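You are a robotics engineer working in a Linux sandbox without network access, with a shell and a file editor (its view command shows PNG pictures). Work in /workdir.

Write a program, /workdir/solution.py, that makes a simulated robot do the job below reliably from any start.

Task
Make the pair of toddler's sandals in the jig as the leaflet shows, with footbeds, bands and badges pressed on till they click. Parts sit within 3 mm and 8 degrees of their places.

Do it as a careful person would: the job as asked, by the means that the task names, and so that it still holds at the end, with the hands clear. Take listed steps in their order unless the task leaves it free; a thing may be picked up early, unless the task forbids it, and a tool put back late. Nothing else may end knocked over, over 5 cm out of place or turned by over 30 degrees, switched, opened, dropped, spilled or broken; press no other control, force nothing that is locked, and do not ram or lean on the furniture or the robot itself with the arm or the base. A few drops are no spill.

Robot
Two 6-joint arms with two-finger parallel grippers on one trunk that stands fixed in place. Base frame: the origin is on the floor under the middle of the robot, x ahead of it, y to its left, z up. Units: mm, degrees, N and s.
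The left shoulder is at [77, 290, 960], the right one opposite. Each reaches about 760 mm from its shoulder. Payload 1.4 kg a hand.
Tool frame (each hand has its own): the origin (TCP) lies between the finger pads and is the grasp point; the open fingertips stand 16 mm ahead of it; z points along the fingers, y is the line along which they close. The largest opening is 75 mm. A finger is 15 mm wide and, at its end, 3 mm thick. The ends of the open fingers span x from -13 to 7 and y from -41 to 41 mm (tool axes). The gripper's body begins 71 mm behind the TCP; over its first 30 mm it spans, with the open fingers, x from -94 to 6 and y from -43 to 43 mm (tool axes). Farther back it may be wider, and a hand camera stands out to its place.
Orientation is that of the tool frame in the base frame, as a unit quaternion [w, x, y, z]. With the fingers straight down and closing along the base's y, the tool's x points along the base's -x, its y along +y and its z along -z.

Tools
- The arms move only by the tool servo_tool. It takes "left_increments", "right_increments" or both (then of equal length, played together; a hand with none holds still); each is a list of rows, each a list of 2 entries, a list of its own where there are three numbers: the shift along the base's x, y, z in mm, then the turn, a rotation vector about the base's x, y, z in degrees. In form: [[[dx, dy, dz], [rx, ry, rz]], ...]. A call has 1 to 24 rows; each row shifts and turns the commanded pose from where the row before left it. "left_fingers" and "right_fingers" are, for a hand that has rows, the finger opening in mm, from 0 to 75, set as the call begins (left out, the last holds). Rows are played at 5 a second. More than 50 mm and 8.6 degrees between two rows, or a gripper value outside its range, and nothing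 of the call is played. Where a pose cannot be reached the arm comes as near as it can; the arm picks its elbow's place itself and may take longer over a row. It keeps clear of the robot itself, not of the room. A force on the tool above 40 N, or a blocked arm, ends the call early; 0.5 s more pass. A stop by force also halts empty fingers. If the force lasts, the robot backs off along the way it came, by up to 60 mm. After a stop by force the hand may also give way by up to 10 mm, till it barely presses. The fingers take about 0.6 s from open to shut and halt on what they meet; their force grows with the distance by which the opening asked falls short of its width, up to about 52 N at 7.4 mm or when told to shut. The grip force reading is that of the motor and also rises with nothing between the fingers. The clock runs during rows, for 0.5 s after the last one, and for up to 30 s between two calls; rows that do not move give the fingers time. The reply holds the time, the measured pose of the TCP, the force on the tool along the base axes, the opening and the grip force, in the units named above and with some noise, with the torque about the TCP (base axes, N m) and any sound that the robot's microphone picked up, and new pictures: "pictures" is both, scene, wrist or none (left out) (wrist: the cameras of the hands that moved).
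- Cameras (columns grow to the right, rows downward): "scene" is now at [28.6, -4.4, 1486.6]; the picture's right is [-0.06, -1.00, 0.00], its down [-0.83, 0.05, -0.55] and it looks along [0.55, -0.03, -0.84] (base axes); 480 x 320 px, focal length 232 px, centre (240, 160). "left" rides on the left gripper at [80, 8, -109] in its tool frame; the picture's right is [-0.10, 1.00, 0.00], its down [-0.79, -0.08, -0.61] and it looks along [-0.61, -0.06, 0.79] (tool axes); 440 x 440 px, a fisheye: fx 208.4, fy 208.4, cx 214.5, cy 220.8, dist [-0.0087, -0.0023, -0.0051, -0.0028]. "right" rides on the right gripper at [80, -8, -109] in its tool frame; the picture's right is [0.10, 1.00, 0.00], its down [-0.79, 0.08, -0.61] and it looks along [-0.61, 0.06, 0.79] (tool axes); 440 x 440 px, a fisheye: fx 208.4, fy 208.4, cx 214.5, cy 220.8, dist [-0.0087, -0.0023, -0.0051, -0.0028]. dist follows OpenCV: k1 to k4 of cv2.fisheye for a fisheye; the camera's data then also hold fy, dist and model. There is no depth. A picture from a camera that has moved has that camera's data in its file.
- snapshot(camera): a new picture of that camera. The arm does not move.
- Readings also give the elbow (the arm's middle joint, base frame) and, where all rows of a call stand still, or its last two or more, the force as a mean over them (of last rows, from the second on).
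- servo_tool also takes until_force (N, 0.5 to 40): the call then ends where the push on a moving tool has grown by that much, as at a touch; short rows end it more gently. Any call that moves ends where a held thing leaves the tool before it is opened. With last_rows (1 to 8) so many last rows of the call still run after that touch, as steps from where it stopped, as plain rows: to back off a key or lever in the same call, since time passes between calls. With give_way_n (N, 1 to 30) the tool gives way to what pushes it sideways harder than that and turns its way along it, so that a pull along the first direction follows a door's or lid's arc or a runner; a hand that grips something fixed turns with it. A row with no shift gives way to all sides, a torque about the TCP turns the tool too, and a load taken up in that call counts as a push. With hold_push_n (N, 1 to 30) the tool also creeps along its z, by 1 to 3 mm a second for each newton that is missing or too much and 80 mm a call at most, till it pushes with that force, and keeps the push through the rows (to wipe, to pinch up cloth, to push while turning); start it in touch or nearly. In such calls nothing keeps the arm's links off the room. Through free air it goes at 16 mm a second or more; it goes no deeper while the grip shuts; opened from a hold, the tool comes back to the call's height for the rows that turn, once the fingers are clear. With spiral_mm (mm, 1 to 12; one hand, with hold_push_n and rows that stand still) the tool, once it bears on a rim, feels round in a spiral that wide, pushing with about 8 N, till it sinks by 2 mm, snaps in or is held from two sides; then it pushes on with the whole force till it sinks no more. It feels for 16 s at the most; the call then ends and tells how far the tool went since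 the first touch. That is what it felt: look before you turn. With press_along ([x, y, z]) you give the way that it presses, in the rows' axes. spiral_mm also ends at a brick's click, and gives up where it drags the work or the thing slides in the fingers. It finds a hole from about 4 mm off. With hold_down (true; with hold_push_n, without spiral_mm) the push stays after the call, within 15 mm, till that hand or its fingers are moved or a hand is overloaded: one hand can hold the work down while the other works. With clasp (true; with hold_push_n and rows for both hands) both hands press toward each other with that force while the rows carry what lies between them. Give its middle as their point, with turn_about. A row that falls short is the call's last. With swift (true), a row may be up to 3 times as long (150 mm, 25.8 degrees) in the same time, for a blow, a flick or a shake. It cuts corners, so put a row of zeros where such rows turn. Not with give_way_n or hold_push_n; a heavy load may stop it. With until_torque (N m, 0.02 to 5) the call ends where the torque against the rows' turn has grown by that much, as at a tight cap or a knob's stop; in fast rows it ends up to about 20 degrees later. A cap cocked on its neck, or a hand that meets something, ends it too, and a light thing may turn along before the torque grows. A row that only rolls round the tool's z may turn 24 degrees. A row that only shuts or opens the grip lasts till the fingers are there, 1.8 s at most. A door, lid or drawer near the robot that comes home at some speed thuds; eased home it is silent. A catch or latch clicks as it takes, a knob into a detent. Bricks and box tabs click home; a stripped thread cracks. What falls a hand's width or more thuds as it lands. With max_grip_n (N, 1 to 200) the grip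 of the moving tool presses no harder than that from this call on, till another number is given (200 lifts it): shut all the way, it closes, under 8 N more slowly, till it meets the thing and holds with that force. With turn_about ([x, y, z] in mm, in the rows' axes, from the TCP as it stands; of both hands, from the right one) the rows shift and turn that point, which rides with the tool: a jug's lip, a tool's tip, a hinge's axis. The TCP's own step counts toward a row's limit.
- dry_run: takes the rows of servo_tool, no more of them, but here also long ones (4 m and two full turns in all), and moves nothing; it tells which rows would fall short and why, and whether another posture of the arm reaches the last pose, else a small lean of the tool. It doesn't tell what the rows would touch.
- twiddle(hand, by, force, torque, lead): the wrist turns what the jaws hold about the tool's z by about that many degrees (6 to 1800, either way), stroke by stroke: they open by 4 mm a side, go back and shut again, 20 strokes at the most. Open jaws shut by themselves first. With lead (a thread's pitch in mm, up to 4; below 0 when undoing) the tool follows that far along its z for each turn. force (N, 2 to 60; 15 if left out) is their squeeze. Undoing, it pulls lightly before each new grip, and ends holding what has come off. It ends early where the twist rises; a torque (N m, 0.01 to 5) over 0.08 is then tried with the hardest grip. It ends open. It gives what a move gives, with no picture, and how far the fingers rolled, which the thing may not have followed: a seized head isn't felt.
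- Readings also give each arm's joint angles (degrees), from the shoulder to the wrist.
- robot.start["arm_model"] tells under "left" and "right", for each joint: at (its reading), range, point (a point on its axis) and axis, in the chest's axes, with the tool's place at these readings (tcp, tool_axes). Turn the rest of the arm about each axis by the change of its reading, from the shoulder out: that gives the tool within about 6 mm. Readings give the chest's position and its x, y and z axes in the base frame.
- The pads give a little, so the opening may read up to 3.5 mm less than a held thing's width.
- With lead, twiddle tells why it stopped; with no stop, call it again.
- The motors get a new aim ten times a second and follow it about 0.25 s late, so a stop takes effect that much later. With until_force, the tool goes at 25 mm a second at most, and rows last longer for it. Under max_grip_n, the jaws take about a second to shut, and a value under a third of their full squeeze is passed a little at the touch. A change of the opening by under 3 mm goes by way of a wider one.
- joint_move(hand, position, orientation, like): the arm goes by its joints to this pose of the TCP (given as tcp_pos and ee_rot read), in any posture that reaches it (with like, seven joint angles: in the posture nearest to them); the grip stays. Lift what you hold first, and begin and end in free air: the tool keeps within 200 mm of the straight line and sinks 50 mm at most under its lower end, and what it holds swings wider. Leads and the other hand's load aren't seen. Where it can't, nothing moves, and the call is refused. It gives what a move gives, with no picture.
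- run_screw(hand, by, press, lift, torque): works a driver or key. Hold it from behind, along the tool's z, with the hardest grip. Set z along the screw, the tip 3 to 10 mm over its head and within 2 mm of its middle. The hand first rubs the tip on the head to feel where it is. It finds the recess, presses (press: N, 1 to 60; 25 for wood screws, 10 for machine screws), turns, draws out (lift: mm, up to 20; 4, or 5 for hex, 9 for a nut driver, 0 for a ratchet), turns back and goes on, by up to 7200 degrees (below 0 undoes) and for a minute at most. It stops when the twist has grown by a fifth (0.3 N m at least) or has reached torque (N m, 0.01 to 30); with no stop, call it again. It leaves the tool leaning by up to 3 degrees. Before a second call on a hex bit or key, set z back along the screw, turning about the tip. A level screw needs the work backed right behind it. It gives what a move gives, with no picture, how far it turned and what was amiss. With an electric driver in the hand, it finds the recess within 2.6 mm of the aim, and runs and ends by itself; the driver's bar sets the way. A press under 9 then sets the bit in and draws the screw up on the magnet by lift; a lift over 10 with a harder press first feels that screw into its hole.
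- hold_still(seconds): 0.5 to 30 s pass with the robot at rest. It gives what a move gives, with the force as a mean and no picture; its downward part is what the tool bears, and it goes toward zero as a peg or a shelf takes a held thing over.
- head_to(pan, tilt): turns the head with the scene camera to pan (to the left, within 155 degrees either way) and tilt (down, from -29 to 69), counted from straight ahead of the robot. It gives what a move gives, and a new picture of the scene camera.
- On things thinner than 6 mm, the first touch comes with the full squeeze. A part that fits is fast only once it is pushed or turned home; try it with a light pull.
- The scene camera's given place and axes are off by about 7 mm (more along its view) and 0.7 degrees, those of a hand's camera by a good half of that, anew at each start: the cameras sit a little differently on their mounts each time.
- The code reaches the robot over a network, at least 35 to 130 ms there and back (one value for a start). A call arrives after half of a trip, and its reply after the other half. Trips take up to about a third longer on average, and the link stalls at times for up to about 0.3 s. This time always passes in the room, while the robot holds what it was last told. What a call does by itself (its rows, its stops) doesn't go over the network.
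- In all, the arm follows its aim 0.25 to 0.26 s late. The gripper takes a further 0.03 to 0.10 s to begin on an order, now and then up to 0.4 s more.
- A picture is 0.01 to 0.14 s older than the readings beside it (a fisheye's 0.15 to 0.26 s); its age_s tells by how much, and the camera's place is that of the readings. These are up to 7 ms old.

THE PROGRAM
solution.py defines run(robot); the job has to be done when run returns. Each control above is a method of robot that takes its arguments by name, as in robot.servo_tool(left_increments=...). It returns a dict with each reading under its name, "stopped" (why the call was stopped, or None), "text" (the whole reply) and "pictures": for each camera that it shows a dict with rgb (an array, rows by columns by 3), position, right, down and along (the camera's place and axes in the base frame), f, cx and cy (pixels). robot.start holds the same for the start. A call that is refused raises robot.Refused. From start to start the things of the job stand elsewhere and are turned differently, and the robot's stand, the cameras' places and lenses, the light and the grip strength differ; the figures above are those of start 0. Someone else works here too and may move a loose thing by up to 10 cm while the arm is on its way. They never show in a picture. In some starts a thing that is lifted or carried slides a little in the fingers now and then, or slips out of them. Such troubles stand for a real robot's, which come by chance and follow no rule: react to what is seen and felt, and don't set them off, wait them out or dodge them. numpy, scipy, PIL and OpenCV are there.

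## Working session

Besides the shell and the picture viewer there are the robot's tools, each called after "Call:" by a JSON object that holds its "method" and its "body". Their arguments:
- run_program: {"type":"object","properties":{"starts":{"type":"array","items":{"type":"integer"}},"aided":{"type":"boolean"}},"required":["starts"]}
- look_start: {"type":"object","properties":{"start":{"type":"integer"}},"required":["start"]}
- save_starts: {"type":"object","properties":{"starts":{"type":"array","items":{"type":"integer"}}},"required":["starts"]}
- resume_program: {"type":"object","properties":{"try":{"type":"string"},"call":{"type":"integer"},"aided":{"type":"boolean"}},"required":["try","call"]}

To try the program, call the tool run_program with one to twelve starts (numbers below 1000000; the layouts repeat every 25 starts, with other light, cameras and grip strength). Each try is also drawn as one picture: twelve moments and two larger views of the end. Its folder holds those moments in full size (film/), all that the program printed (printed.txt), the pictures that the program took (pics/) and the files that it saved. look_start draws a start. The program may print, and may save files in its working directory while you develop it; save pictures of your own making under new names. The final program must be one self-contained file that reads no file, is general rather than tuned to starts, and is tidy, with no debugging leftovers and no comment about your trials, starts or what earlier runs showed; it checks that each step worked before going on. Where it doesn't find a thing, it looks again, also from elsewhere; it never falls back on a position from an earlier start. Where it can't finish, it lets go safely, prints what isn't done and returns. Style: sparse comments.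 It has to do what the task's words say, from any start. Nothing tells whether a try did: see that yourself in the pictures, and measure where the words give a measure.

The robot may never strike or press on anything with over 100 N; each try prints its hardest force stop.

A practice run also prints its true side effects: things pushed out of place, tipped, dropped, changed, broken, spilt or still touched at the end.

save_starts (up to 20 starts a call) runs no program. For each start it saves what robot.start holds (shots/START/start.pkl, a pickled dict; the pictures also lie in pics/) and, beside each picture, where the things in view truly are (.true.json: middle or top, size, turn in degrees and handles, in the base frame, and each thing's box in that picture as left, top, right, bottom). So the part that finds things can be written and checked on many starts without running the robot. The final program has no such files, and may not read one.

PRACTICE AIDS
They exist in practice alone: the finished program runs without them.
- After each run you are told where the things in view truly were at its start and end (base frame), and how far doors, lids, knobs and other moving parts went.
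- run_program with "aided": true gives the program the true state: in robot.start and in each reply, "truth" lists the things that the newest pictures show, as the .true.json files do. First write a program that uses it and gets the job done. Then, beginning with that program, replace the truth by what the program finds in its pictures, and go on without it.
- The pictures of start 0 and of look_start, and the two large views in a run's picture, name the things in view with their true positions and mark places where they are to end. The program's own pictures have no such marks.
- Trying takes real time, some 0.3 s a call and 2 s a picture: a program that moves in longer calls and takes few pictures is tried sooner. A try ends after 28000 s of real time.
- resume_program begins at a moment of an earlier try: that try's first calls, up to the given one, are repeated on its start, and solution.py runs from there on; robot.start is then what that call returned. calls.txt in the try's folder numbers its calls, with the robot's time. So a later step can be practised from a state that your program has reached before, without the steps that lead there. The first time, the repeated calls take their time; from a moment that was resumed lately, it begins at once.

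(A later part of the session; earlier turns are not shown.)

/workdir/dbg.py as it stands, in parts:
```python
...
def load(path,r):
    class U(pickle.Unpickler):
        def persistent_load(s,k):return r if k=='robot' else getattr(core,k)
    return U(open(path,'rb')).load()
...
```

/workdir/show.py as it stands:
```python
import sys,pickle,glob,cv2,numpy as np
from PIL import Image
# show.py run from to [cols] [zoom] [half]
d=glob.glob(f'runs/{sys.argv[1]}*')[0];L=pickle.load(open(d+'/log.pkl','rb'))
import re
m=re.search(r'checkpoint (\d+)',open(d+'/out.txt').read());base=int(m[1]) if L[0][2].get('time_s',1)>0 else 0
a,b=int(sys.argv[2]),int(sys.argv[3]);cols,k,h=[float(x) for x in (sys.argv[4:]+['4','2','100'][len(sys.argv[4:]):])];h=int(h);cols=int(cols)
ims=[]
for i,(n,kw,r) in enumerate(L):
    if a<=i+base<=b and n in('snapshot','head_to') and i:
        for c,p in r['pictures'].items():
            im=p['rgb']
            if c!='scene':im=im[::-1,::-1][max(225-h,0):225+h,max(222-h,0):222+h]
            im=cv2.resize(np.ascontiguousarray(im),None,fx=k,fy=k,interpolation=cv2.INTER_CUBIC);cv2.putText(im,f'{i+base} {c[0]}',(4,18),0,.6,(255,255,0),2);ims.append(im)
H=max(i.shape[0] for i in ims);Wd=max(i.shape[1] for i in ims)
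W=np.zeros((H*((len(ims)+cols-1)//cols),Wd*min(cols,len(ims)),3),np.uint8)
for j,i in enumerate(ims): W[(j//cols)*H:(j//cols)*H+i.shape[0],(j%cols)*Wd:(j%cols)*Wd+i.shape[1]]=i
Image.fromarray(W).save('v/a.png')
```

```bash
cd /workdir && cut -c1-200 runs/021_start3/out.txt | sed 's/the force on the tool changed by.*//; s/np.float64//g' | sed -n 1,420p
```

```text
began 21:03:32 /workdir/runs/021_start3
survey left star badge 0.96 [ 262.85 -126.48  751.  ] 136.0
survey right footbed 0.95 [ 525.85 -434.86  740.  ] -28.0
survey left footbed 0.95 [511.79 234.62 740.  ] -4.0
survey left heel cushion 0.95 [650.75 290.59 740.  ] 0.0
survey left sole 0.94 [484.17 117.05 740.  ] -178.0
survey right heel cushion 0.93 [ 281.69 -417.96  740.  ] 0.0
survey right sole 0.92 [ 504.57 -288.55  740.  ] 7.0
survey right flower badge 0.91 [264.26 -63.78 751.  ] -56.0
survey left light module 0.9 [374.64 289.57 739.7 ] 24.0
survey left squeaker 0.9 [508.82 367.59 740.  ] 0.0
survey right low band 0.89 [ 325.67 -280.22  740.  ] 50.0
survey left high band 0.87 [296.78 376.94 740.  ] 69.0
survey right light module 0.86 [ 350.39 -442.14  739.7 ] 167.0
survey right high band 0.84 [ 236.69 -222.31  740.  ] 18.0
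survey right squeaker 0.83 [ 355.18 -366.57  740.  ] 0.0
survey left low band 0.81 [295.72 241.81 740.  ] 45.0
== checkpoint 52 left sole
plan left sole left 12 64.5 (array([478.  , 116.39, 740.  ]), (40.0))
apart left sole [(True, (0.982)), (False, (0.887))]
confirm left sole 1.0 [488.97 114.44 748.92]
confirm left sole 0.96 [488.64 114.57 748.92]
grip 65.4 64.5 [-0.22  0.61  0.01 -0.02 -0.01  0.27]
refit left sole 1.05 None [-1.06  0.04 -0.19 -0.22  0.07  0.1 ]
watch {'jig': 0.88, 'rim': None} [-0.19  0.06 -0.36  0.05  0.03  0.02]
   # 66 stopped in row 7 (left hand): 
   # 67 stopped in row 8 (left hand): 
plan left sole right 20 64.5 False
apart left sole [(True, (0.956)), (False, (0.925))]
confirm left sole 0.99 [472.33 109.87 748.99]
confirm left sole 1.0 [471.98 109.92 748.96]
grip 64.6 64.5 [-1.29 -0.27  1.13 -0.04  0.12  0.15]
refit left sole 0.88 None [-0.57 -0.28  0.16 -0.33  0.28 -0.29]
watch {'jig': 0.95, 'rim': 0.86} [ 0.16  0.12  0.01 -0.13 -0.1   0.02]
refit left sole 0.89 None [-0.61 -0.26  0.18 -0.45  0.27 -0.23]
watch {'jig': 0.96, 'rim': 0.79} [ 0.35 -0.18 -0.08 -0.09 -0.13  0.01]
   near [ 0.28 -0.26  7.52  0.24  0.04 -0.21]
   # 86 stopped in row 8 (right hand): 
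   # 87 stopped in row 5 (right hand): 
refit left sole 0.93 None [-0.6  -0.28  0.13 -0.49  0.39 -0.19]
watch {'jig': 0.95, 'rim': 0.81} [ 0.42 -0.45 -0.17 -0.12 -0.15 -0.06]
   miss [ 0.12 -0.23  0.06  0.12  0.   -0.12] 0.14 [0.8 0.8 2.9] 0
watch {'jig': 0.96, 'rim': 0.9} [ 0.2  -0.95 -0.62 -0.19 -0.1   0.  ]
refit left sole 1.09 None [ 0.13 -0.59  0.03  0.07  0.1   0.21]
inspect left sole 1.09 0.99 [ 0.13 -0.59  0.03  0.07  0.1   0.21]
== checkpoint 91 right sole
plan right sole right 12 64.5 False
confirm right sole 0.99 [ 497.99 -288.35  748.95]
confirm right sole 0.94 [ 498.04 -288.54  748.93]
grip 64.6 64.5 [ 0.38  0.3   0.98  0.08  0.13 -0.25]
refit right sole 0.91 None [ 0.42  0.02 -0.13  0.05  0.18  0.39]
watch {'jig': 0.78, 'rim': 0.71, 'left sole': 1.0} [-0.76  1.69  0.06  0.03 -0.09  0.35]
refit right sole 0.93 None [ 0.46  0.03 -0.16  0.1   0.26  0.39]
watch {'jig': 0.77, 'rim': 0.92, 'left sole': 1.0} [-0.24  0.83 -0.01  0.06 -0.05  0.13]
   near [ 0.74 -0.65  8.43 -0.04 -0.38 -0.13]
   # 109 stopped in row 10 (right hand): 
   # 110 stopped in row 5 (right hand): 
refit right sole 0.9 None [ 0.49  0.03 -0.18  0.2   0.35  0.36]
watch {'jig': 0.9, 'rim': 0.85, 'left sole': 1.0} [-0.15  0.04  0.05  0.07 -0.09 -0.07]
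   miss [ 0.16 -0.11 -0.3   0.08  0.23 -0.13] 0.08 [0.8 0.4 2.4] 0
watch {'jig': 0.8, 'rim': 0.91, 'left sole': 1.0} [-0.78  0.78 -0.48  0.11 -0.01 -0.04]
refit right sole 1.05 None [ 0.31 -0.29  0.09 -0.01  0.16 -0.05]
inspect right sole 1.05 0.55 [ 0.31 -0.29  0.09 -0.01  0.16 -0.05]
== checkpoint 114 left light module
plan left light module left 20 30 False
confirm left light module 0.87 [369.8  289.79 747.72]
   # 119 stopped in row 16 (left hand): 
   # 120 stopped in row 4 (left hand): 
touch -0.97
confirm left light module 0.91 [370.75 290.49 747.78]
grip 28.8 30 [ 0.93 -0.15  0.21 -0.26  0.19 -0.09]
refit left light module 0.96 None [-0.39 -0.02 -0.53  0.08  0.54  0.03]
watch {'jig': 0.99, 'rim': 0.51, 'left sole': 1.0, 'right sole': 0.99} [-0.49 -1.52 -0.09  0.04 -0.04 -0.05]
refit left light module 0.65 (0, 0) [ 0.3   0.04  1.16  0.15 -4.05 -0.24]
watch {'jig': 0.95, 'rim': 0.31, 'left sole': 0.95, 'right sole': 0.98} [ 0.14 -0.27 -0.79  0.07  0.03  0.03]
   near [-0.81  0.82  7.52 -0.02  0.05 -0.1 ]
   # 133 stopped in row 4 (left hand): 
   # 134 stopped in row 11 (left hand): 
   # 135 stopped in row 5 (left hand): 
   miss [ 0.59  0.49 -0.62 -0.1  -0.31 -0.22] -0.54 [ 3.9 -2.9  2.7] 0
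watch {'jig': 0.99, 'rim': 0.48, 'left sole': 0.97, 'right sole': 0.99} [ 0.28  0.19 -1.36  0.12  0.04  0.  ]
refit left light module 0.92 None [-0.09  0.22 -0.05 -0.02  0.   -0.18]
inspect left light module 0.92 0.31 [-0.1   0.23 -0.06 -0.02  0.   -0.18]
== checkpoint 138 left squeaker
plan left squeaker left 12 16 False
confirm left squeaker 0.95 [507.45 364.41 748.  ]
   # 142 stopped in row 15 (left hand): 
   # 143 stopped in row 6 (left hand): 
touch 1.07
confirm left squeaker 1.0 [506.85 365.17 748.  ]
grip 14.6 16 [ 0.52  0.31 -0.11  0.14 -0.05  0.04]
refit left squeaker 1.1 None [-0.68  0.06 -0.44 -0.03 -0.06  0.  ]
watch {'jig': 0.72, 'rim': None, 'left sole': 1.0, 'right sole': 1.0} [-0.48 -1.48 -0.03 -0.04  0.06 -0.16]
refit left squeaker 1.1 None [-0.64  0.01 -0.43  0.08 -0.02 -0.02]
watch {'jig': 0.67, 'rim': 0.23, 'left sole': 0.98, 'right sole': 1.0} [ 0.06 -0.97  0.09  0.02  0.03 -0.14]
   near [ 0.05  0.36  9.55  0.04  0.07 -0.01]
   # 154 stopped in row 4 (left hand): 
   # 155 stopped in row 11 (left hand): 
   # 156 stopped in row 7 (left hand): 
   miss [ 0.66 -0.5  -0.06  0.   -0.04  0.  ] -0.06 [-0.5  0.7  2.8] 0
watch {'jig': 0.8, 'rim': 0.08, 'left sole': 0.98, 'right sole': 1.0} [ 1.02  0.79 -0.6   0.12  0.11  0.16]
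refit left squeaker 1.04 None [ 0.74  0.17  0.2  -0.01  0.03  0.  ]
inspect left squeaker 1.04 0.85 [ 0.79  0.17  0.22 -0.01  0.03  0.01]
== checkpoint 159 left heel cushion
plan left heel cushion left 34 26 False
confirm left heel cushion 0.99 [650.6  286.39 747.99]
   # 163 stopped in row 9 (left hand): 
   # 164 stopped in row 11 (left hand): 
   # 165 stopped in row 5 (left hand): 
touch 0.95
confirm left heel cushion 0.85 [649.38 287.09 747.96]
grip 24.2 26 [-0.98 -0.6  -3.22 -0.01  0.33 -0.09]
refit left heel cushion 0.95 (0, 0) [-2.86 -0.16 -1.47  0.03 -4.67  0.01]
watch {'jig': 0.9, 'rim': None, 'left sole': 1.0, 'right sole': 0.99} [-0.59 -1.29  0.04 -0.11 -0.06 -0.16]
refit left heel cushion 1.04 None [-2.79 -0.22 -1.52  0.03 -5.64 -0.11]
watch {'jig': 0.96, 'rim': None, 'left sole': 0.85, 'right sole': 0.98} [-0.29 -0.82  0.02 -0.13 -0.1  -0.16]
   near [-0.54  0.38  9.48  0.11 -0.04 -0.07]
   # 177 stopped in row 4 (left hand): 
   # 178 stopped in row 5 (left hand): 
refit left heel cushion 0.98 None [-2.96 -0.17 -1.1   0.19 -5.76 -0.2 ]
watch {'jig': 0.97, 'rim': (0.0), 'left sole': 0.82, 'right sole': 0.97} [ 0.56  0.12  0.01 -0.12 -0.13  0.04]
   miss [1.   1.12 6.04 0.1  0.15 0.1 ] 6.08 [-0.1  0.5  0.5] 0
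   # 180 the left tool went since the first touch: [0.3, 0.0, -2.0]
   miss [ 0.99 -0.57 -2.03 -3.73 -2.56  0.49] -1.03 [-2.2  2.7 10. ] 0
watch {'jig': 0.98, 'rim': None, 'left sole': 0.99, 'right sole': 0.98} [-0.51 -0.46 -0.44 -0.13  0.   -0.14]
refit left heel cushion 1.03 None [ 0.43  0.03  0.26 -0.02 -0.01 -0.  ]
inspect left heel cushion 1.03 0.54 [ 0.46  0.01  0.27 -0.02 -0.01  0.01]
== checkpoint 185 right light module
plan right light module right 12 30 False
confirm right light module 0.9 [ 350.44 -440.86  747.71]
   # 190 stopped in row 15 (right hand): 
   # 191 stopped in row 4 (right hand): 
touch 1.82
confirm right light module 0.91 [ 349.32 -441.22  747.75]
grip 29.0 30 [-1.   -0.27 -1.06 -0.17 -0.    0.16]
refit right light module 0.82 (7, 0) [-1.74  0.06 -0.79 -0.02  6.68 -0.28]
watch {'jig': 0.98, 'rim': 0.96, 'left sole': 1.0, 'right sole': 1.0} [-0.14  0.43 -0.2   0.09 -0.07  0.01]
refit right light module 0.8 None [-1.86 -0.04 -0.65 -0.2   7.33 -0.23]
watch {'jig': 0.97, 'rim': 0.97, 'left sole': 1.0, 'right sole': 0.9} [-0.38  0.05 -0.62 -0.01 -0.02  0.05]
   near [ 0.22 -0.62  9.53  0.02 -0.22 -0.21]
   # 202 stopped in row 8 (right hand): 
   # 203 stopped in row 5 (right hand): 
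refit right light module 0.72 (-3.5, 0) [-0.74 -0.23  0.52 -0.03  0.62 -0.33]
watch {'jig': 0.96, 'rim': 1.0, 'left sole': 1.0, 'right sole': 0.93} [-0.09  0.23 -0.1   0.   -0.06  0.09]
   miss [ 3.51 -0.34  4.74 -0.03 -7.23 -0.18] 6.11 [-1.1 -0.6  3.5] 0
   # 205 the right tool went since the first touch: [-0.5, 0.0, -1.0]
refit right light module 0.84 None [-0.51 -0.07 -0.23 -0.19 -0.81 -0.42]
watch {'jig': 0.98, 'rim': 0.98, 'left sole': 1.0, 'right sole': 0.92} [ 0.86  0.16  0.96 -0.03 -0.15 -0.15]
   miss [  4.08   0.57   4.65   0.76 -11.24  -0.25] 6.95 [ 0.3 -0.3  9.8] 0
refit right light module 0.79 (3.5, 0) [-2.42 -0.03 -1.52 -0.17 14.39 -0.52]
watch {'jig': 0.97, 'rim': 0.96, 'left sole': 1.0, 'right sole': 0.13} [ 0.44 -0.47 -0.74 -0.14 -0.09 -0.03]
refit right light module 0.87 (0, 0) [-2.09 -0.06 -0.54 -0.17  9.86 -0.48]
watch {'jig': 0.99, 'rim': 0.8, 'left sole': 0.99, 'right sole': 0.89} [ 0.78 -0.22 -0.84 -0.1   0.04  0.18]
   near [-0.24 -0.42  9.99 -0.02  0.19 -0.16]
   # 214 stopped in row 9 (right hand): 
   # 215 stopped in row 4 (right hand): 
   miss [-0.39 -0.09  1.56  0.1   0.29 -0.15] 1.64 [-1.1 -0.3  4.5] 0
watch {'jig': 0.98, 'rim': 0.97, 'left sole': 1.0, 'right sole': 1.0} [ 0.18 -0.35 -0.85 -0.11  0.06  0.02]
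refit right light module 0.92 None [ 0.19 -0.19  0.13  0.03  0.01  0.05]
inspect right light module 0.92 0.33 [ 0.2  -0.2   0.14  0.03  0.01  0.05]
== checkpoint 218 right squeaker
plan right squeaker right 12 16 False
confirm right squeaker 0.98 [ 354.57 -365.7   748.  ]
   # 222 stopped in row 17 (right hand): 
   # 223 stopped in row 3 (right hand): 
touch -0.3
confirm right squeaker 0.99 [ 354.56 -365.96  747.99]
grip 14.6 16 [-0.48 -0.41  0.53 -0.24  0.27 -0.06]
refit right squeaker 1.1 None [-0.74 -0.12 -0.43  0.02 -0.04 -0.  ]
watch {'jig': 0.98, 'rim': 0.74, 'left sole': 1.0, 'right sole': 0.99} [-0.22  1.47  0.04 -0.06 -0.05  0.2 ]
refit right squeaker 1.07 None [-0.67 -0.09 -0.4  -0.05 -0.02  0.01]
watch {'jig': 0.98, 'rim': 0.69, 'left sole': 1.0, 'right sole': 0.97} [ 0.25  0.29  0.01 -0.05 -0.03  0.06]
   near [-0.63 -0.34  8.8   0.04 -0.12  0.11]
   # 235 stopped in row 9 (right hand): 
   # 236 stopped in row 5 (right hand): 
   miss [-0.23 -0.23  0.57  0.01 -0.48  0.09] 0.64 [1.5 0.7 4.2] 0
watch {'jig': 1.0, 'rim': 0.69, 'left sole': 1.0, 'right sole': 1.0} [ 0.28 -1.05 -0.5  -0.11 -0.01 -0.07]
refit right squeaker 1.02 None [-0.04  0.01 -0.02 -0.01  0.    0.  ]
inspect right squeaker 1.02 0.04 [-0.04  0.01 -0.02 -0.01  0.    0.  ]
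== checkpoint 239 right heel cushion
plan right heel cushion right 12 26 False
confirm right heel cushion 0.06 [ 290.16 -418.58  748.01]
resight right heel cushion [((0.98), (2.86), array([ 306.41, -425.45,  740.  ]))]
confirm right heel cushion 0.96 [ 306.51 -425.53  748.  ]
the right heel cushion has been moved
plan right heel cushion right 12 26 False
confirm right heel cushion 0 [ 306.51 -425.53  748.  ]
resight right heel cushion [((0.97), (2.5), array([ 348.72, -442.52,  740.  ]))]
confirm right heel cushion 0.98 [ 348.24 -442.23  748.  ]
the right heel cushion has been moved
plan right heel cushion right 12 26 False
confirm right heel cushion 0.98 [ 348.91 -441.86  747.99]
   # 249 stopped in row 15 (right hand): 
   # 250 stopped in row 3 (right hand): 
touch 1.17
confirm right heel cushion 0.97 [ 348.16 -441.77  747.98]
grip 24.3 26 [-0.63  0.    0.69  0.17  0.44  0.2 ]
refit right heel cushion 1.04 None [-0.39 -0.03 -0.22 -0.03 -0.06  0.  ]
watch {'jig': 0.86, 'rim': 0.63, 'left sole': 1.0, 'right sole': 0.99} [ 0.15  0.13  0.35 -0.01 -0.03  0.  ]
refit right heel cushion 1.03 None [-0.3  -0.08 -0.14 -0.03 -0.21 -0.  ]
watch {'jig': 0.92, 'rim': 0.62, 'left sole': 1.0, 'right sole': 0.96} [ 0.17 -0.66  0.16  0.09 -0.02 -0.17]
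   near [ 0.48  0.05  9.12 -0.03  0.05 -0.11]
   # 260 stopped in row 10 (right hand): 
   # 261 stopped in row 4 (right hand): 
   miss [ 0.98  0.01  0.15 -0.04  0.05  0.07] 0.16 [0.8 1.3 4.1] 0
watch {'jig': 0.87, 'rim': 0.65, 'left sole': 1.0, 'right sole': 0.99} [-0.01 -1.42 -0.28  0.07 -0.05 -0.21]
refit right heel cushion 1.0 None [ 0.29  0.33  0.23 -0.   -0.01  0.  ]
inspect right heel cushion 1.0 0.54 [ 0.32  0.37  0.23 -0.   -0.01 -0.01]
== checkpoint 264 left footbed
plan left footbed left 12 64.5 False
apart left footbed [(True, (0.974)), (False, (0.934))]
confirm left footbed 1.0 [506.1  231.82 746.97]
confirm left footbed 1.0 [506.09 231.9  746.98]
grip 64.6 64.5 [ 0.17  0.05  0.25 -0.1  -0.26  0.37]
refit left footbed 1.05 None [-0.05 -0.1  -0.03 -0.13 -0.17 -0.44]
watch {'jig': 0.84, 'rim': 0.58, 'left sole': 0.8, 'right sole': 1.0} [-0.6  -2.11  0.51  0.04  0.08 -0.48]
refit left footbed 1.01 None [-0.05 -0.1   0.02 -0.09 -0.15 -0.47]
watch {'jig': 0.86, 'rim': 0.34, 'left sole': 0.64, 'right sole': 1.0} [ 0.08 -1.41  0.38  0.04  0.05 -0.47]
   near [ 0.29 -0.28 12.39  0.11  0.1   0.11]
   # 281 stopped in row 8 (left hand): 
   # 282 heard: snap stopped in row 11 (left hand): 
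   miss [-0.68 -0.9   1.12 -0.01  0.32  0.01] 1.65 [-3.2  3.9  0.1] 1
watch {'jig': 0.88, 'rim': 0.53, 'left sole': None, 'right sole': 1.0} [-0.06  0.21 -0.42  0.13  0.09 -0.11]
refit left footbed 1.07 None [-0.46 -1.07  0.29 -0.03  0.13  0.66]
inspect left footbed 1.07 2.26 [-0.46 -1.07  0.29 -0.03  0.13  0.66]
== checkpoint 285 right footbed
plan right footbed right 12 64.5 False
confirm right footbed 0.98 [ 519.66 -435.52  747.01]
confirm right footbed 0.99 [ 519.92 -435.08  747.01]
grip 64.8 64.5 [-0.1   0.68  1.01  0.13 -0.08 -0.27]
refit right footbed 0.89 (3.5, 0) [-2.26 -0.52  0.9  -1.01 -1.94 -2.75]
watch {'jig': 0.79, 'rim': 0.98, 'right sole': 0.83, 'left footbed': 0.86} [-0.62  1.36 -0.19  0.17  0.16  0.29]
refit right footbed 0.96 None [-2.22 -0.49  0.89 -1.17 -1.87 -2.87]
watch {'jig': 0.78, 'rim': 1.0, 'right sole': 0.21, 'left footbed': 0.87} [-0.36  1.23 -0.15  0.1   0.12  0.48]
   near [-0.13 -0.45 11.7  -0.03  0.11 -0.37]
   # 303 stopped in row 6 (right hand): 
   # 304 stopped in row 7 (right hand): 
   # 305 stopped in row 6 (right hand): 
   miss [-0.27  0.66  5.13  0.41  0.21 -0.11] 5.59 [-1.8  0.1  3.1] 0
   # 306 the right tool went since the first touch: [0.3, 0.1, -4.6] heard: snap stopped in row 1 (right hand): it sank and bears again, or is held from two sides; the commanded pose is now the measur
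   miss [-0.21  1.7  -0.15  0.01  0.33  0.37] 0.38 [-0.6  0.   3.1] 1
watch {'jig': 0.78, 'rim': 1.0, 'right sole': None, 'left footbed': 0.88} [ 0.06 -0.02 -0.8   0.03  0.12  0.28]
refit right footbed 1.06 None [ 0.62 -0.58  0.16  0.04  0.12  0.31]
inspect right footbed 1.06 1.34 [ 0.62 -0.58  0.16  0.04  0.12  0.31]
== checkpoint 309 left low band
plan left low band left 20 69 False
apart left low band [(True, (0.851)), (False, (0.749))]
confirm left low band 0.88 [293.31 241.32 762.94]
confirm left low band 0.86 [293.55 241.4  762.94]
grip 67.5 69 [ 0.1  -0.23  0.63  0.08  0.35  0.01]
refit left low band 0.85 None [-0.75 -0.05  0.06 -0.19  0.49 -0.18]
watch {'jig': 1.0, 'rim': 0.47, 'left footbed': 1.0, 'right footbed': 0.91} [ 0.23 -0.75 -0.04  0.11 -0.09  0.03]
refit left low band 0.82 None [-0.75 -0.07  0.04 -0.26  0.64 -0.14]
watch {'jig': 0.98, 'rim': 0.37, 'left footbed': 0.98, 'right footbed': 0.9} [-0.67 -1.   -0.88  0.17 -0.09 -0.02]
   near [ 0.17 -0.28 13.95 -0.02 -0.1  -0.1 ]
   # 325 stopped in row 4 (left hand): 
   # 326 stopped in row 9 (left hand): 
   # 327 stopped in row 5 (left hand): 
   miss [ 3.16 -1.92  8.88 -0.29 -0.69 -0.39] 9.23 [-0.3  0.9  2.1] 0
   # 328 the left tool went since the first touch: [-1.0, 0.5, 0.2]
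   miss [ 3.47 -0.43  7.52 -0.95 -2.48 -1.23] 8.69 [-1.5  0.8 10.2] 0
   miss [ 3.98  0.86  5.61 -0.69 -2.92  0.01] 6.74 [-1.7 -0.6 13.9] 0
   miss [ 4.1   1.13  5.25 -0.51 -2.93 -1.04] 6.26 [-3.2  1.1 13.5] 0
refit left low band 0.82 None [-0.76 -0.07  0.04 -0.35  0.75 -0.11]
watch {'jig': 0.91, 'rim': 0.33, 'left footbed': 0.98, 'right footbed': 0.89} [-1.23 -1.96 -0.98  0.39 -0.11  0.04]
refit left low band 0.83 None [-0.79 -0.08  0.07 -0.4   0.81 -0.09]
watch {'jig': 1.0, 'rim': 0.34, 'left footbed': 1.0, 'right footbed': 0.9} [-0.39 -1.65  0.05  0.42 -0.25  0.15]
   near [ 0.12 -0.1  14.19  0.1   0.27  0.13]
   # 338 stopped in row 7 (left hand): 
   # 339 heard: snap stopped in row 10 (left hand): 
   miss [-0.5  -0.58 -0.44 -0.03  0.39  0.03] -0.33 [ 1.5 -2.   1.5] 1
watch {'jig': 1.0, 'rim': 0.52, 'left footbed': 0.95, 'right footbed': 0.92} [ 0.18 -0.58 -0.5   0.34 -0.17  0.09]
refit left low band 0.97 None [-0.2  -0.17 -0.58  0.02 -0.09 -0.04]
inspect left low band 0.97 0.73 [-0.21 -0.18 -0.62  0.01 -0.09 -0.04]
== checkpoint 342 right low band
plan right low band right 12 69 False
apart right low band [(True, (0.945)), (False, (0.814))]
confirm right low band 0.9 [ 324.   -280.38  762.93]
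confirm right low band 0.9 [ 323.94 -280.29  762.92]
grip 67.5 69 [ 0.02 -0.8   1.38 -0.09  0.29  0.01]
refit right low band 0.97 None [-1.17  0.01  0.09  0.03  1.04 -0.27]
watch {'jig': 0.99, 'rim': 1.0, 'left footbed': 0.87, 'right footbed': 0.98, 'left low band': 0.93} [-0.64  0.91  0.16  0.06 -0.07  0.11]
refit right low band 0.91 None [-1.33  0.01  0.21  0.06  0.89 -0.39]
watch {'jig': 1.0, 'rim': 1.0, 'left footbed': 0.9, 'right footbed': 0.97, 'left low band': 0.91} [-0.14 -0.37 -0.29  0.02 -0.07 -0.06]
   near [-0.03  0.75 13.59 -0.2  -0.31  0.23]
   # 356 stopped in row 8 (right hand): 
   # 357 stopped in row 5 (right hand): 
   miss [ 0.89  2.18  9.61  0.15 -0.65  0.1 ] 9.86 [-0.4  0.5  2.8] 0
   # 358 the right tool went since the first touch: [-1.4, -2.2, -10.8] heard: snap stopped in row 1 (right hand): it sank and bears again, or is held from two sides; the commanded pose is now the mea
   miss [-0.67  0.69 -1.53  0.06 -0.78 -0.06] -1.3 [4.6 1.4 4.4] 1
watch {'jig': 1.0, 'rim': 1.0, 'left footbed': 0.91, 'right footbed': 0.98, 'left low band': 0.94} [-0.09 -0.46 -0.77 -0.06 -0.02 -0.19]
refit right low band 0.98 None [-0.69 -0.2  -0.34  0.02 -0.04 -0.03]
inspect right low band 0.98 0.88 [-0.72 -0.23 -0.37  0.02 -0.04 -0.03]
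== checkpoint 361 left high band
plan left high band left 28 60 False
confirm left high band 0.82 [294.2  376.82 768.96]
confirm left high band 0.85 [294.71 377.27 768.95]
grip 58.6 60 [-0.32 -0.2   1.29  0.01  0.19  0.32]
refit left high band 0.69 None [-1.02 -0.15  0.08 -0.82 -0.11 -0.05]
watch {'jig': 0.96, 'rim': 0.51, 'left footbed': 0.93, 'right footbed': 0.88, 'left low band': 0.95, 'right low band': 0.87} [ 0.58 -1.03  0.37  0.13 -0.25  0.02]
refit left high band 0.78 None [-1.07 -0.15  0.04 -0.95  0.08 -0.03]
watch {'jig': 0.97, 'rim': 0.43, 'left footbed': 0.85, 'right footbed': 0.86, 'left low band': 0.77, 'right low band': 0.89} [-0.12 -1.04 -0.4   0.11 -0.18  0.02]
   near [ 0.25 -0.21 14.22 -0.03 -0.08  0.  ]
   # 377 heard: snap stopped in row 16 (left hand): 
   miss [ 1.12 -0.61 -1.68 -0.22 -0.19 -0.17] -1.52 [-0.6  0.7  3.2] 1
watch {'jig': 0.98, 'rim': 0.6, 'left footbed': 0.91, 'right footbed': 0.89, 'left low band': 0.84, 'right low band': 0.85} [ 0.76 -0.56 -0.65  0.21 -0.09 -0.  ]
refit left high band 1.01 None [-0.08 -0.04 -0.7  -0.13  0.19 -0.37]
inspect left high band 1.01 0.9 [-0.03 -0.01 -0.73 -0.14  0.19 -0.38]
== checkpoint 380 right high band
plan right high band right -5 60 False
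confirm right high band 0.86 [ 234.74 -220.23  768.94]
confirm right high band 0.88 [ 234.64 -220.04  768.92]
grip 58.6 60 [-0.13 -0.21  1.44  0.08  0.04  0.03]
   # 390 heard: thud, thud, thud stopped in row 10 (right hand): the held thing left the tool; the commanded pose is now the measured one
the right arm was stopped on its way: stopped in row 10 (right hand): the held thing left the tool; the commanded pose is now the measured one
the right high band slipped out
resight right high band []
the right high band is not in sight
resight right high band []
the right high band is not in sight
resight right high band []
the right high band is not in sight
resight right high band []
the right high band is not in sight
resight right high band []
the right high band is not in sight
resight right high band []
the right high band is not in sight
resight right high band []
the right high band is not in sight
resight right high band []
the right high band is not in sight
resight right high band []
the right high band is not in sight
resight right high band []
the right high band is not in sight
resight right high band []
the right high band is not in sight
GAVE UP the right high band could not be fitted
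== checkpoint 610 end
ended 21:21:22 cpu 58.197017925
```

View /workdir/runs/021_start3/film.png

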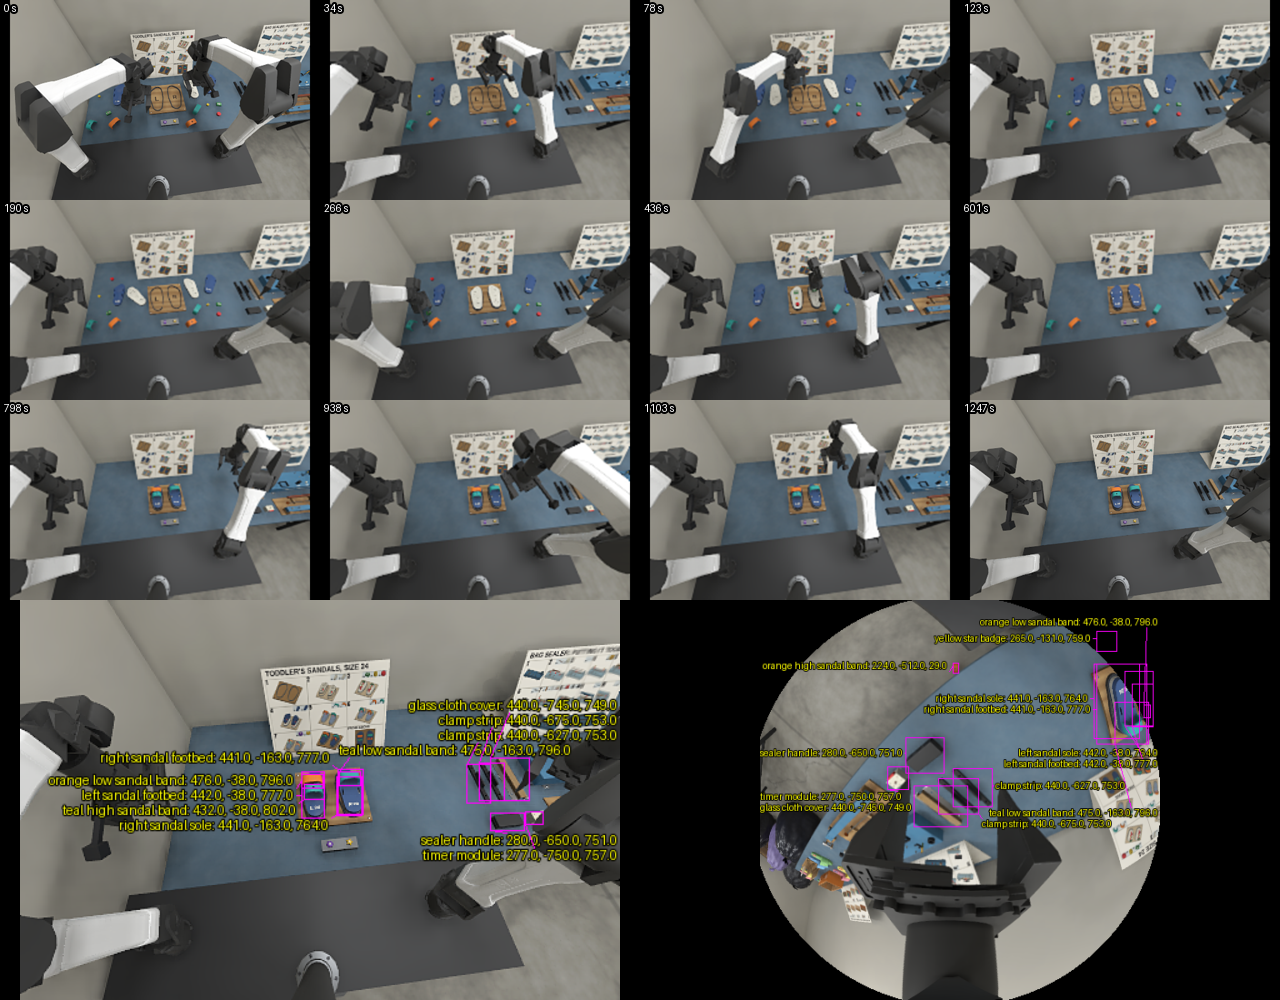

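```bash
cd /workdir && python3 - <<'E'
import pickle,numpy as np
np.set_printoptions(precision=1,suppress=True,linewidth=200)
L=pickle.load(open('runs/021_start3/log.pkl','rb'))
for i in range(385,394):
    n,k,o=L[i];print(i,n,o['time_s'],o['right_tcp_pos'],o['right_width'],o['right_gripper_force'],o['right_force'],o.get('heard'),o['stopped'],{a:b for a,b in k.items() if 'incr' not in a})
print(np.array([r[0]+r[1] for r in L[390][1]['right_increments']]))
print(L[390][2]['text'])
E
python3 show.py 021_start3 381 396 4 1 220
```

```text
Traceback (most recent call last):
  File "<stdin>", line 5, in <module>
KeyError: 'time_s'
```

View /workdir/v/a.png

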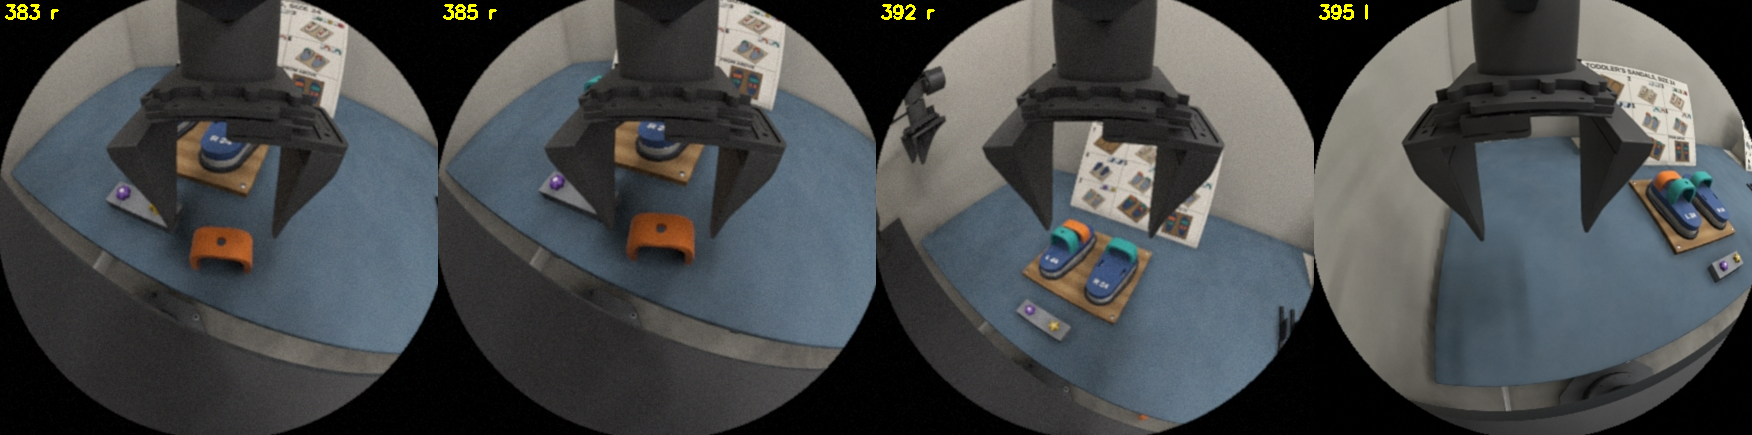

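```bash
cd /workdir && python3 - <<'E'
import pickle,numpy as np
np.set_printoptions(precision=1,suppress=True,linewidth=200)
L=pickle.load(open('runs/021_start3/log.pkl','rb'))
for i in range(385,394):
    n,k,o=L[i]
    if n=='servo_tool':print(i,n,o['time_s'],o['right_tcp_pos'],o['right_width'],o['right_gripper_force'],o['right_force'],o.get('heard'),o['stopped'],{a:b for a,b in k.items() if 'incr' not in a})
print(np.array([r[0]+r[1] for r in L[390][1]['right_increments']]))
print(L[390][2]['text'])
print([ (t['name'],t['centre'],t['tilt']) for t in L[392][2]['truth']])
E
```

```text
386 servo_tool 751.4 [233.8, -218.6, 816.0] 75.0 0.0 [0.0, -0.9, -0.6] None None {}
387 servo_tool 753.9 [234.0, -217.7, 776.5] 75.0 0.0 [0.0, -0.4, 1.2] None None {'until_force': 14}
388 servo_tool 755.3 [234.0, -217.8, 776.2] 58.6 51.1 [-0.1, 0.3, 0.5] None None {'right_fingers': 0.0}
389 servo_tool 756.7 [234.1, -218.2, 804.4] 58.6 50.8 [1.6, 0.0, -1.2] None None {}
390 servo_tool 759.1 [301.7, -191.9, 892.9] 0.0 39.4 [2.6, 0.6, 0.5] thud, thud, thud stopped in row 10 (right hand): the held thing left the tool; the commanded pose is now the measured one {}
391 servo_tool 762.5 [272.5, -206.7, 1046.8] 75.0 0.1 [-0.2, 0.8, -1.6] None None {'right_fingers': 75.0}
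393 servo_tool 767.5 [228.5, -524.6, 1024.8] 75.0 0.0 [-0.4, 2.0, -0.9] None None {'right_fingers': 75.0}
[[  0.    0.   29.    0.   -0.   -0. ]
 [  0.    0.   29.    0.   -0.   -0. ]
 [  0.    0.   29.    0.   -0.   -0. ]
 [  0.    0.    0.    0.    0.    0. ]
 [ 17.4   7.    0.    0.1   0.   -1.3]
 [ 17.1   6.6   0.    0.1   0.   -1.3]
 [ 16.8   6.3   0.    0.1   0.   -1.3]
 [ 16.5   5.9   0.    0.1   0.   -1.3]
 [ 16.1   5.5   0.    0.1   0.   -1.3]
 [ 15.8   5.2   0.    0.1   0.   -1.3]
 [ 15.3   4.8   0.    0.1   0.   -1.3]
 [ 14.9   4.4   0.    0.1   0.   -1.3]
 [ 14.4   4.    0.    0.1   0.   -1.3]
 [ 13.9   3.7   0.    0.1   0.   -1.3]
 [ 13.3   3.3   0.    0.1   0.   -1.3]
 [ 12.7   2.9   0.    0.1   0.   -1.3]
 [ 12.1   2.6   0.    0.1   0.   -1.3]
 [  0.    0.    0.    0.    0.    0. ]
 [  0.   -0.  -24.8  -0.    0.    0. ]
 [  0.   -0.  -24.8  -0.    0.    0. ]
 [  0.    0.    0.    0.    0.    0. ]
 [  0.    0.    0.    0.    0.    0. ]]
time_s: 759.1
left_tcp_pos: [275.6, 312.0, 1019.2]
left_ee_rot: [0.067, -0.137, 0.988, 0.008]
left_force: [0.5, 0.5, 0.1]
left_torque: [0.0, 0.01, 0.03]
left_width: 72.5
left_gripper_force: 0.1
left_joint angles: [-4.4, -9.1, 0.0, 103.1, 78.4, 91.3, 11.3]
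left_elbow: [38.0, 298.2, 1220.8]
right_tcp_pos: [301.7, -191.9, 892.9]
right_ee_rot: [-0.012, -0.084, 0.996, 0.004]
right_force: [2.6, 0.6, 0.5]
right_torque: [-0.01, 0.0, -0.02]
right_width: 0.0
right_gripper_force: 39.4
right_joint angles: [21.6, 12.1, 0.0, 111.6, 57.5, 89.1, 11.9]
right_elbow: [129.9, -271.9, 1218.0]
right joints allow a turn about the tool's z of: [110.0, -140.0]
chest position: [0.1, -0.0, 959.9]
chest axes: [[1.0, 0.0, 0.0], [0.0, 1.0, 0.0], [0.0, 0.0, 1.0]]
head pan, tilt: [-6.5, 61.1]
heard: thud, thud, thud
stopped in row 10 (right hand): the held thing left the tool; the commanded pose is now the measured one
[('left sandal sole', [442.0, -38.0, 764.0], 0), ('heel cushion', [387.0, -39.0, 771.0], 0), ('light module', [478.0, -39.0, 771.0], 0), ('right sandal sole', [441.0, -163.0, 764.0], 0), ('heel cushion', [386.0, -162.0, 771.0], 0), ('light module', [478.0, -163.0, 771.0], 0), ('left sandal footbed', [442.0, -38.0, 777.0], 0), ('orange low sandal band', [476.0, -38.0, 796.0], 0), ('teal high sandal band', [432.0, -38.0, 802.0], 0), ('yellow star badge', [265.0, -131.0, 759.0], 0), ('right sandal footbed', [441.0, -163.0, 777.0], 0), ('teal low sandal band', [475.0, -163.0, 796.0], 0), ('orange high sandal band', [224.0, -512.0, 29.0], 0), ('purple flower badge', [265.0, -70.0, 759.0], 0)]
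```

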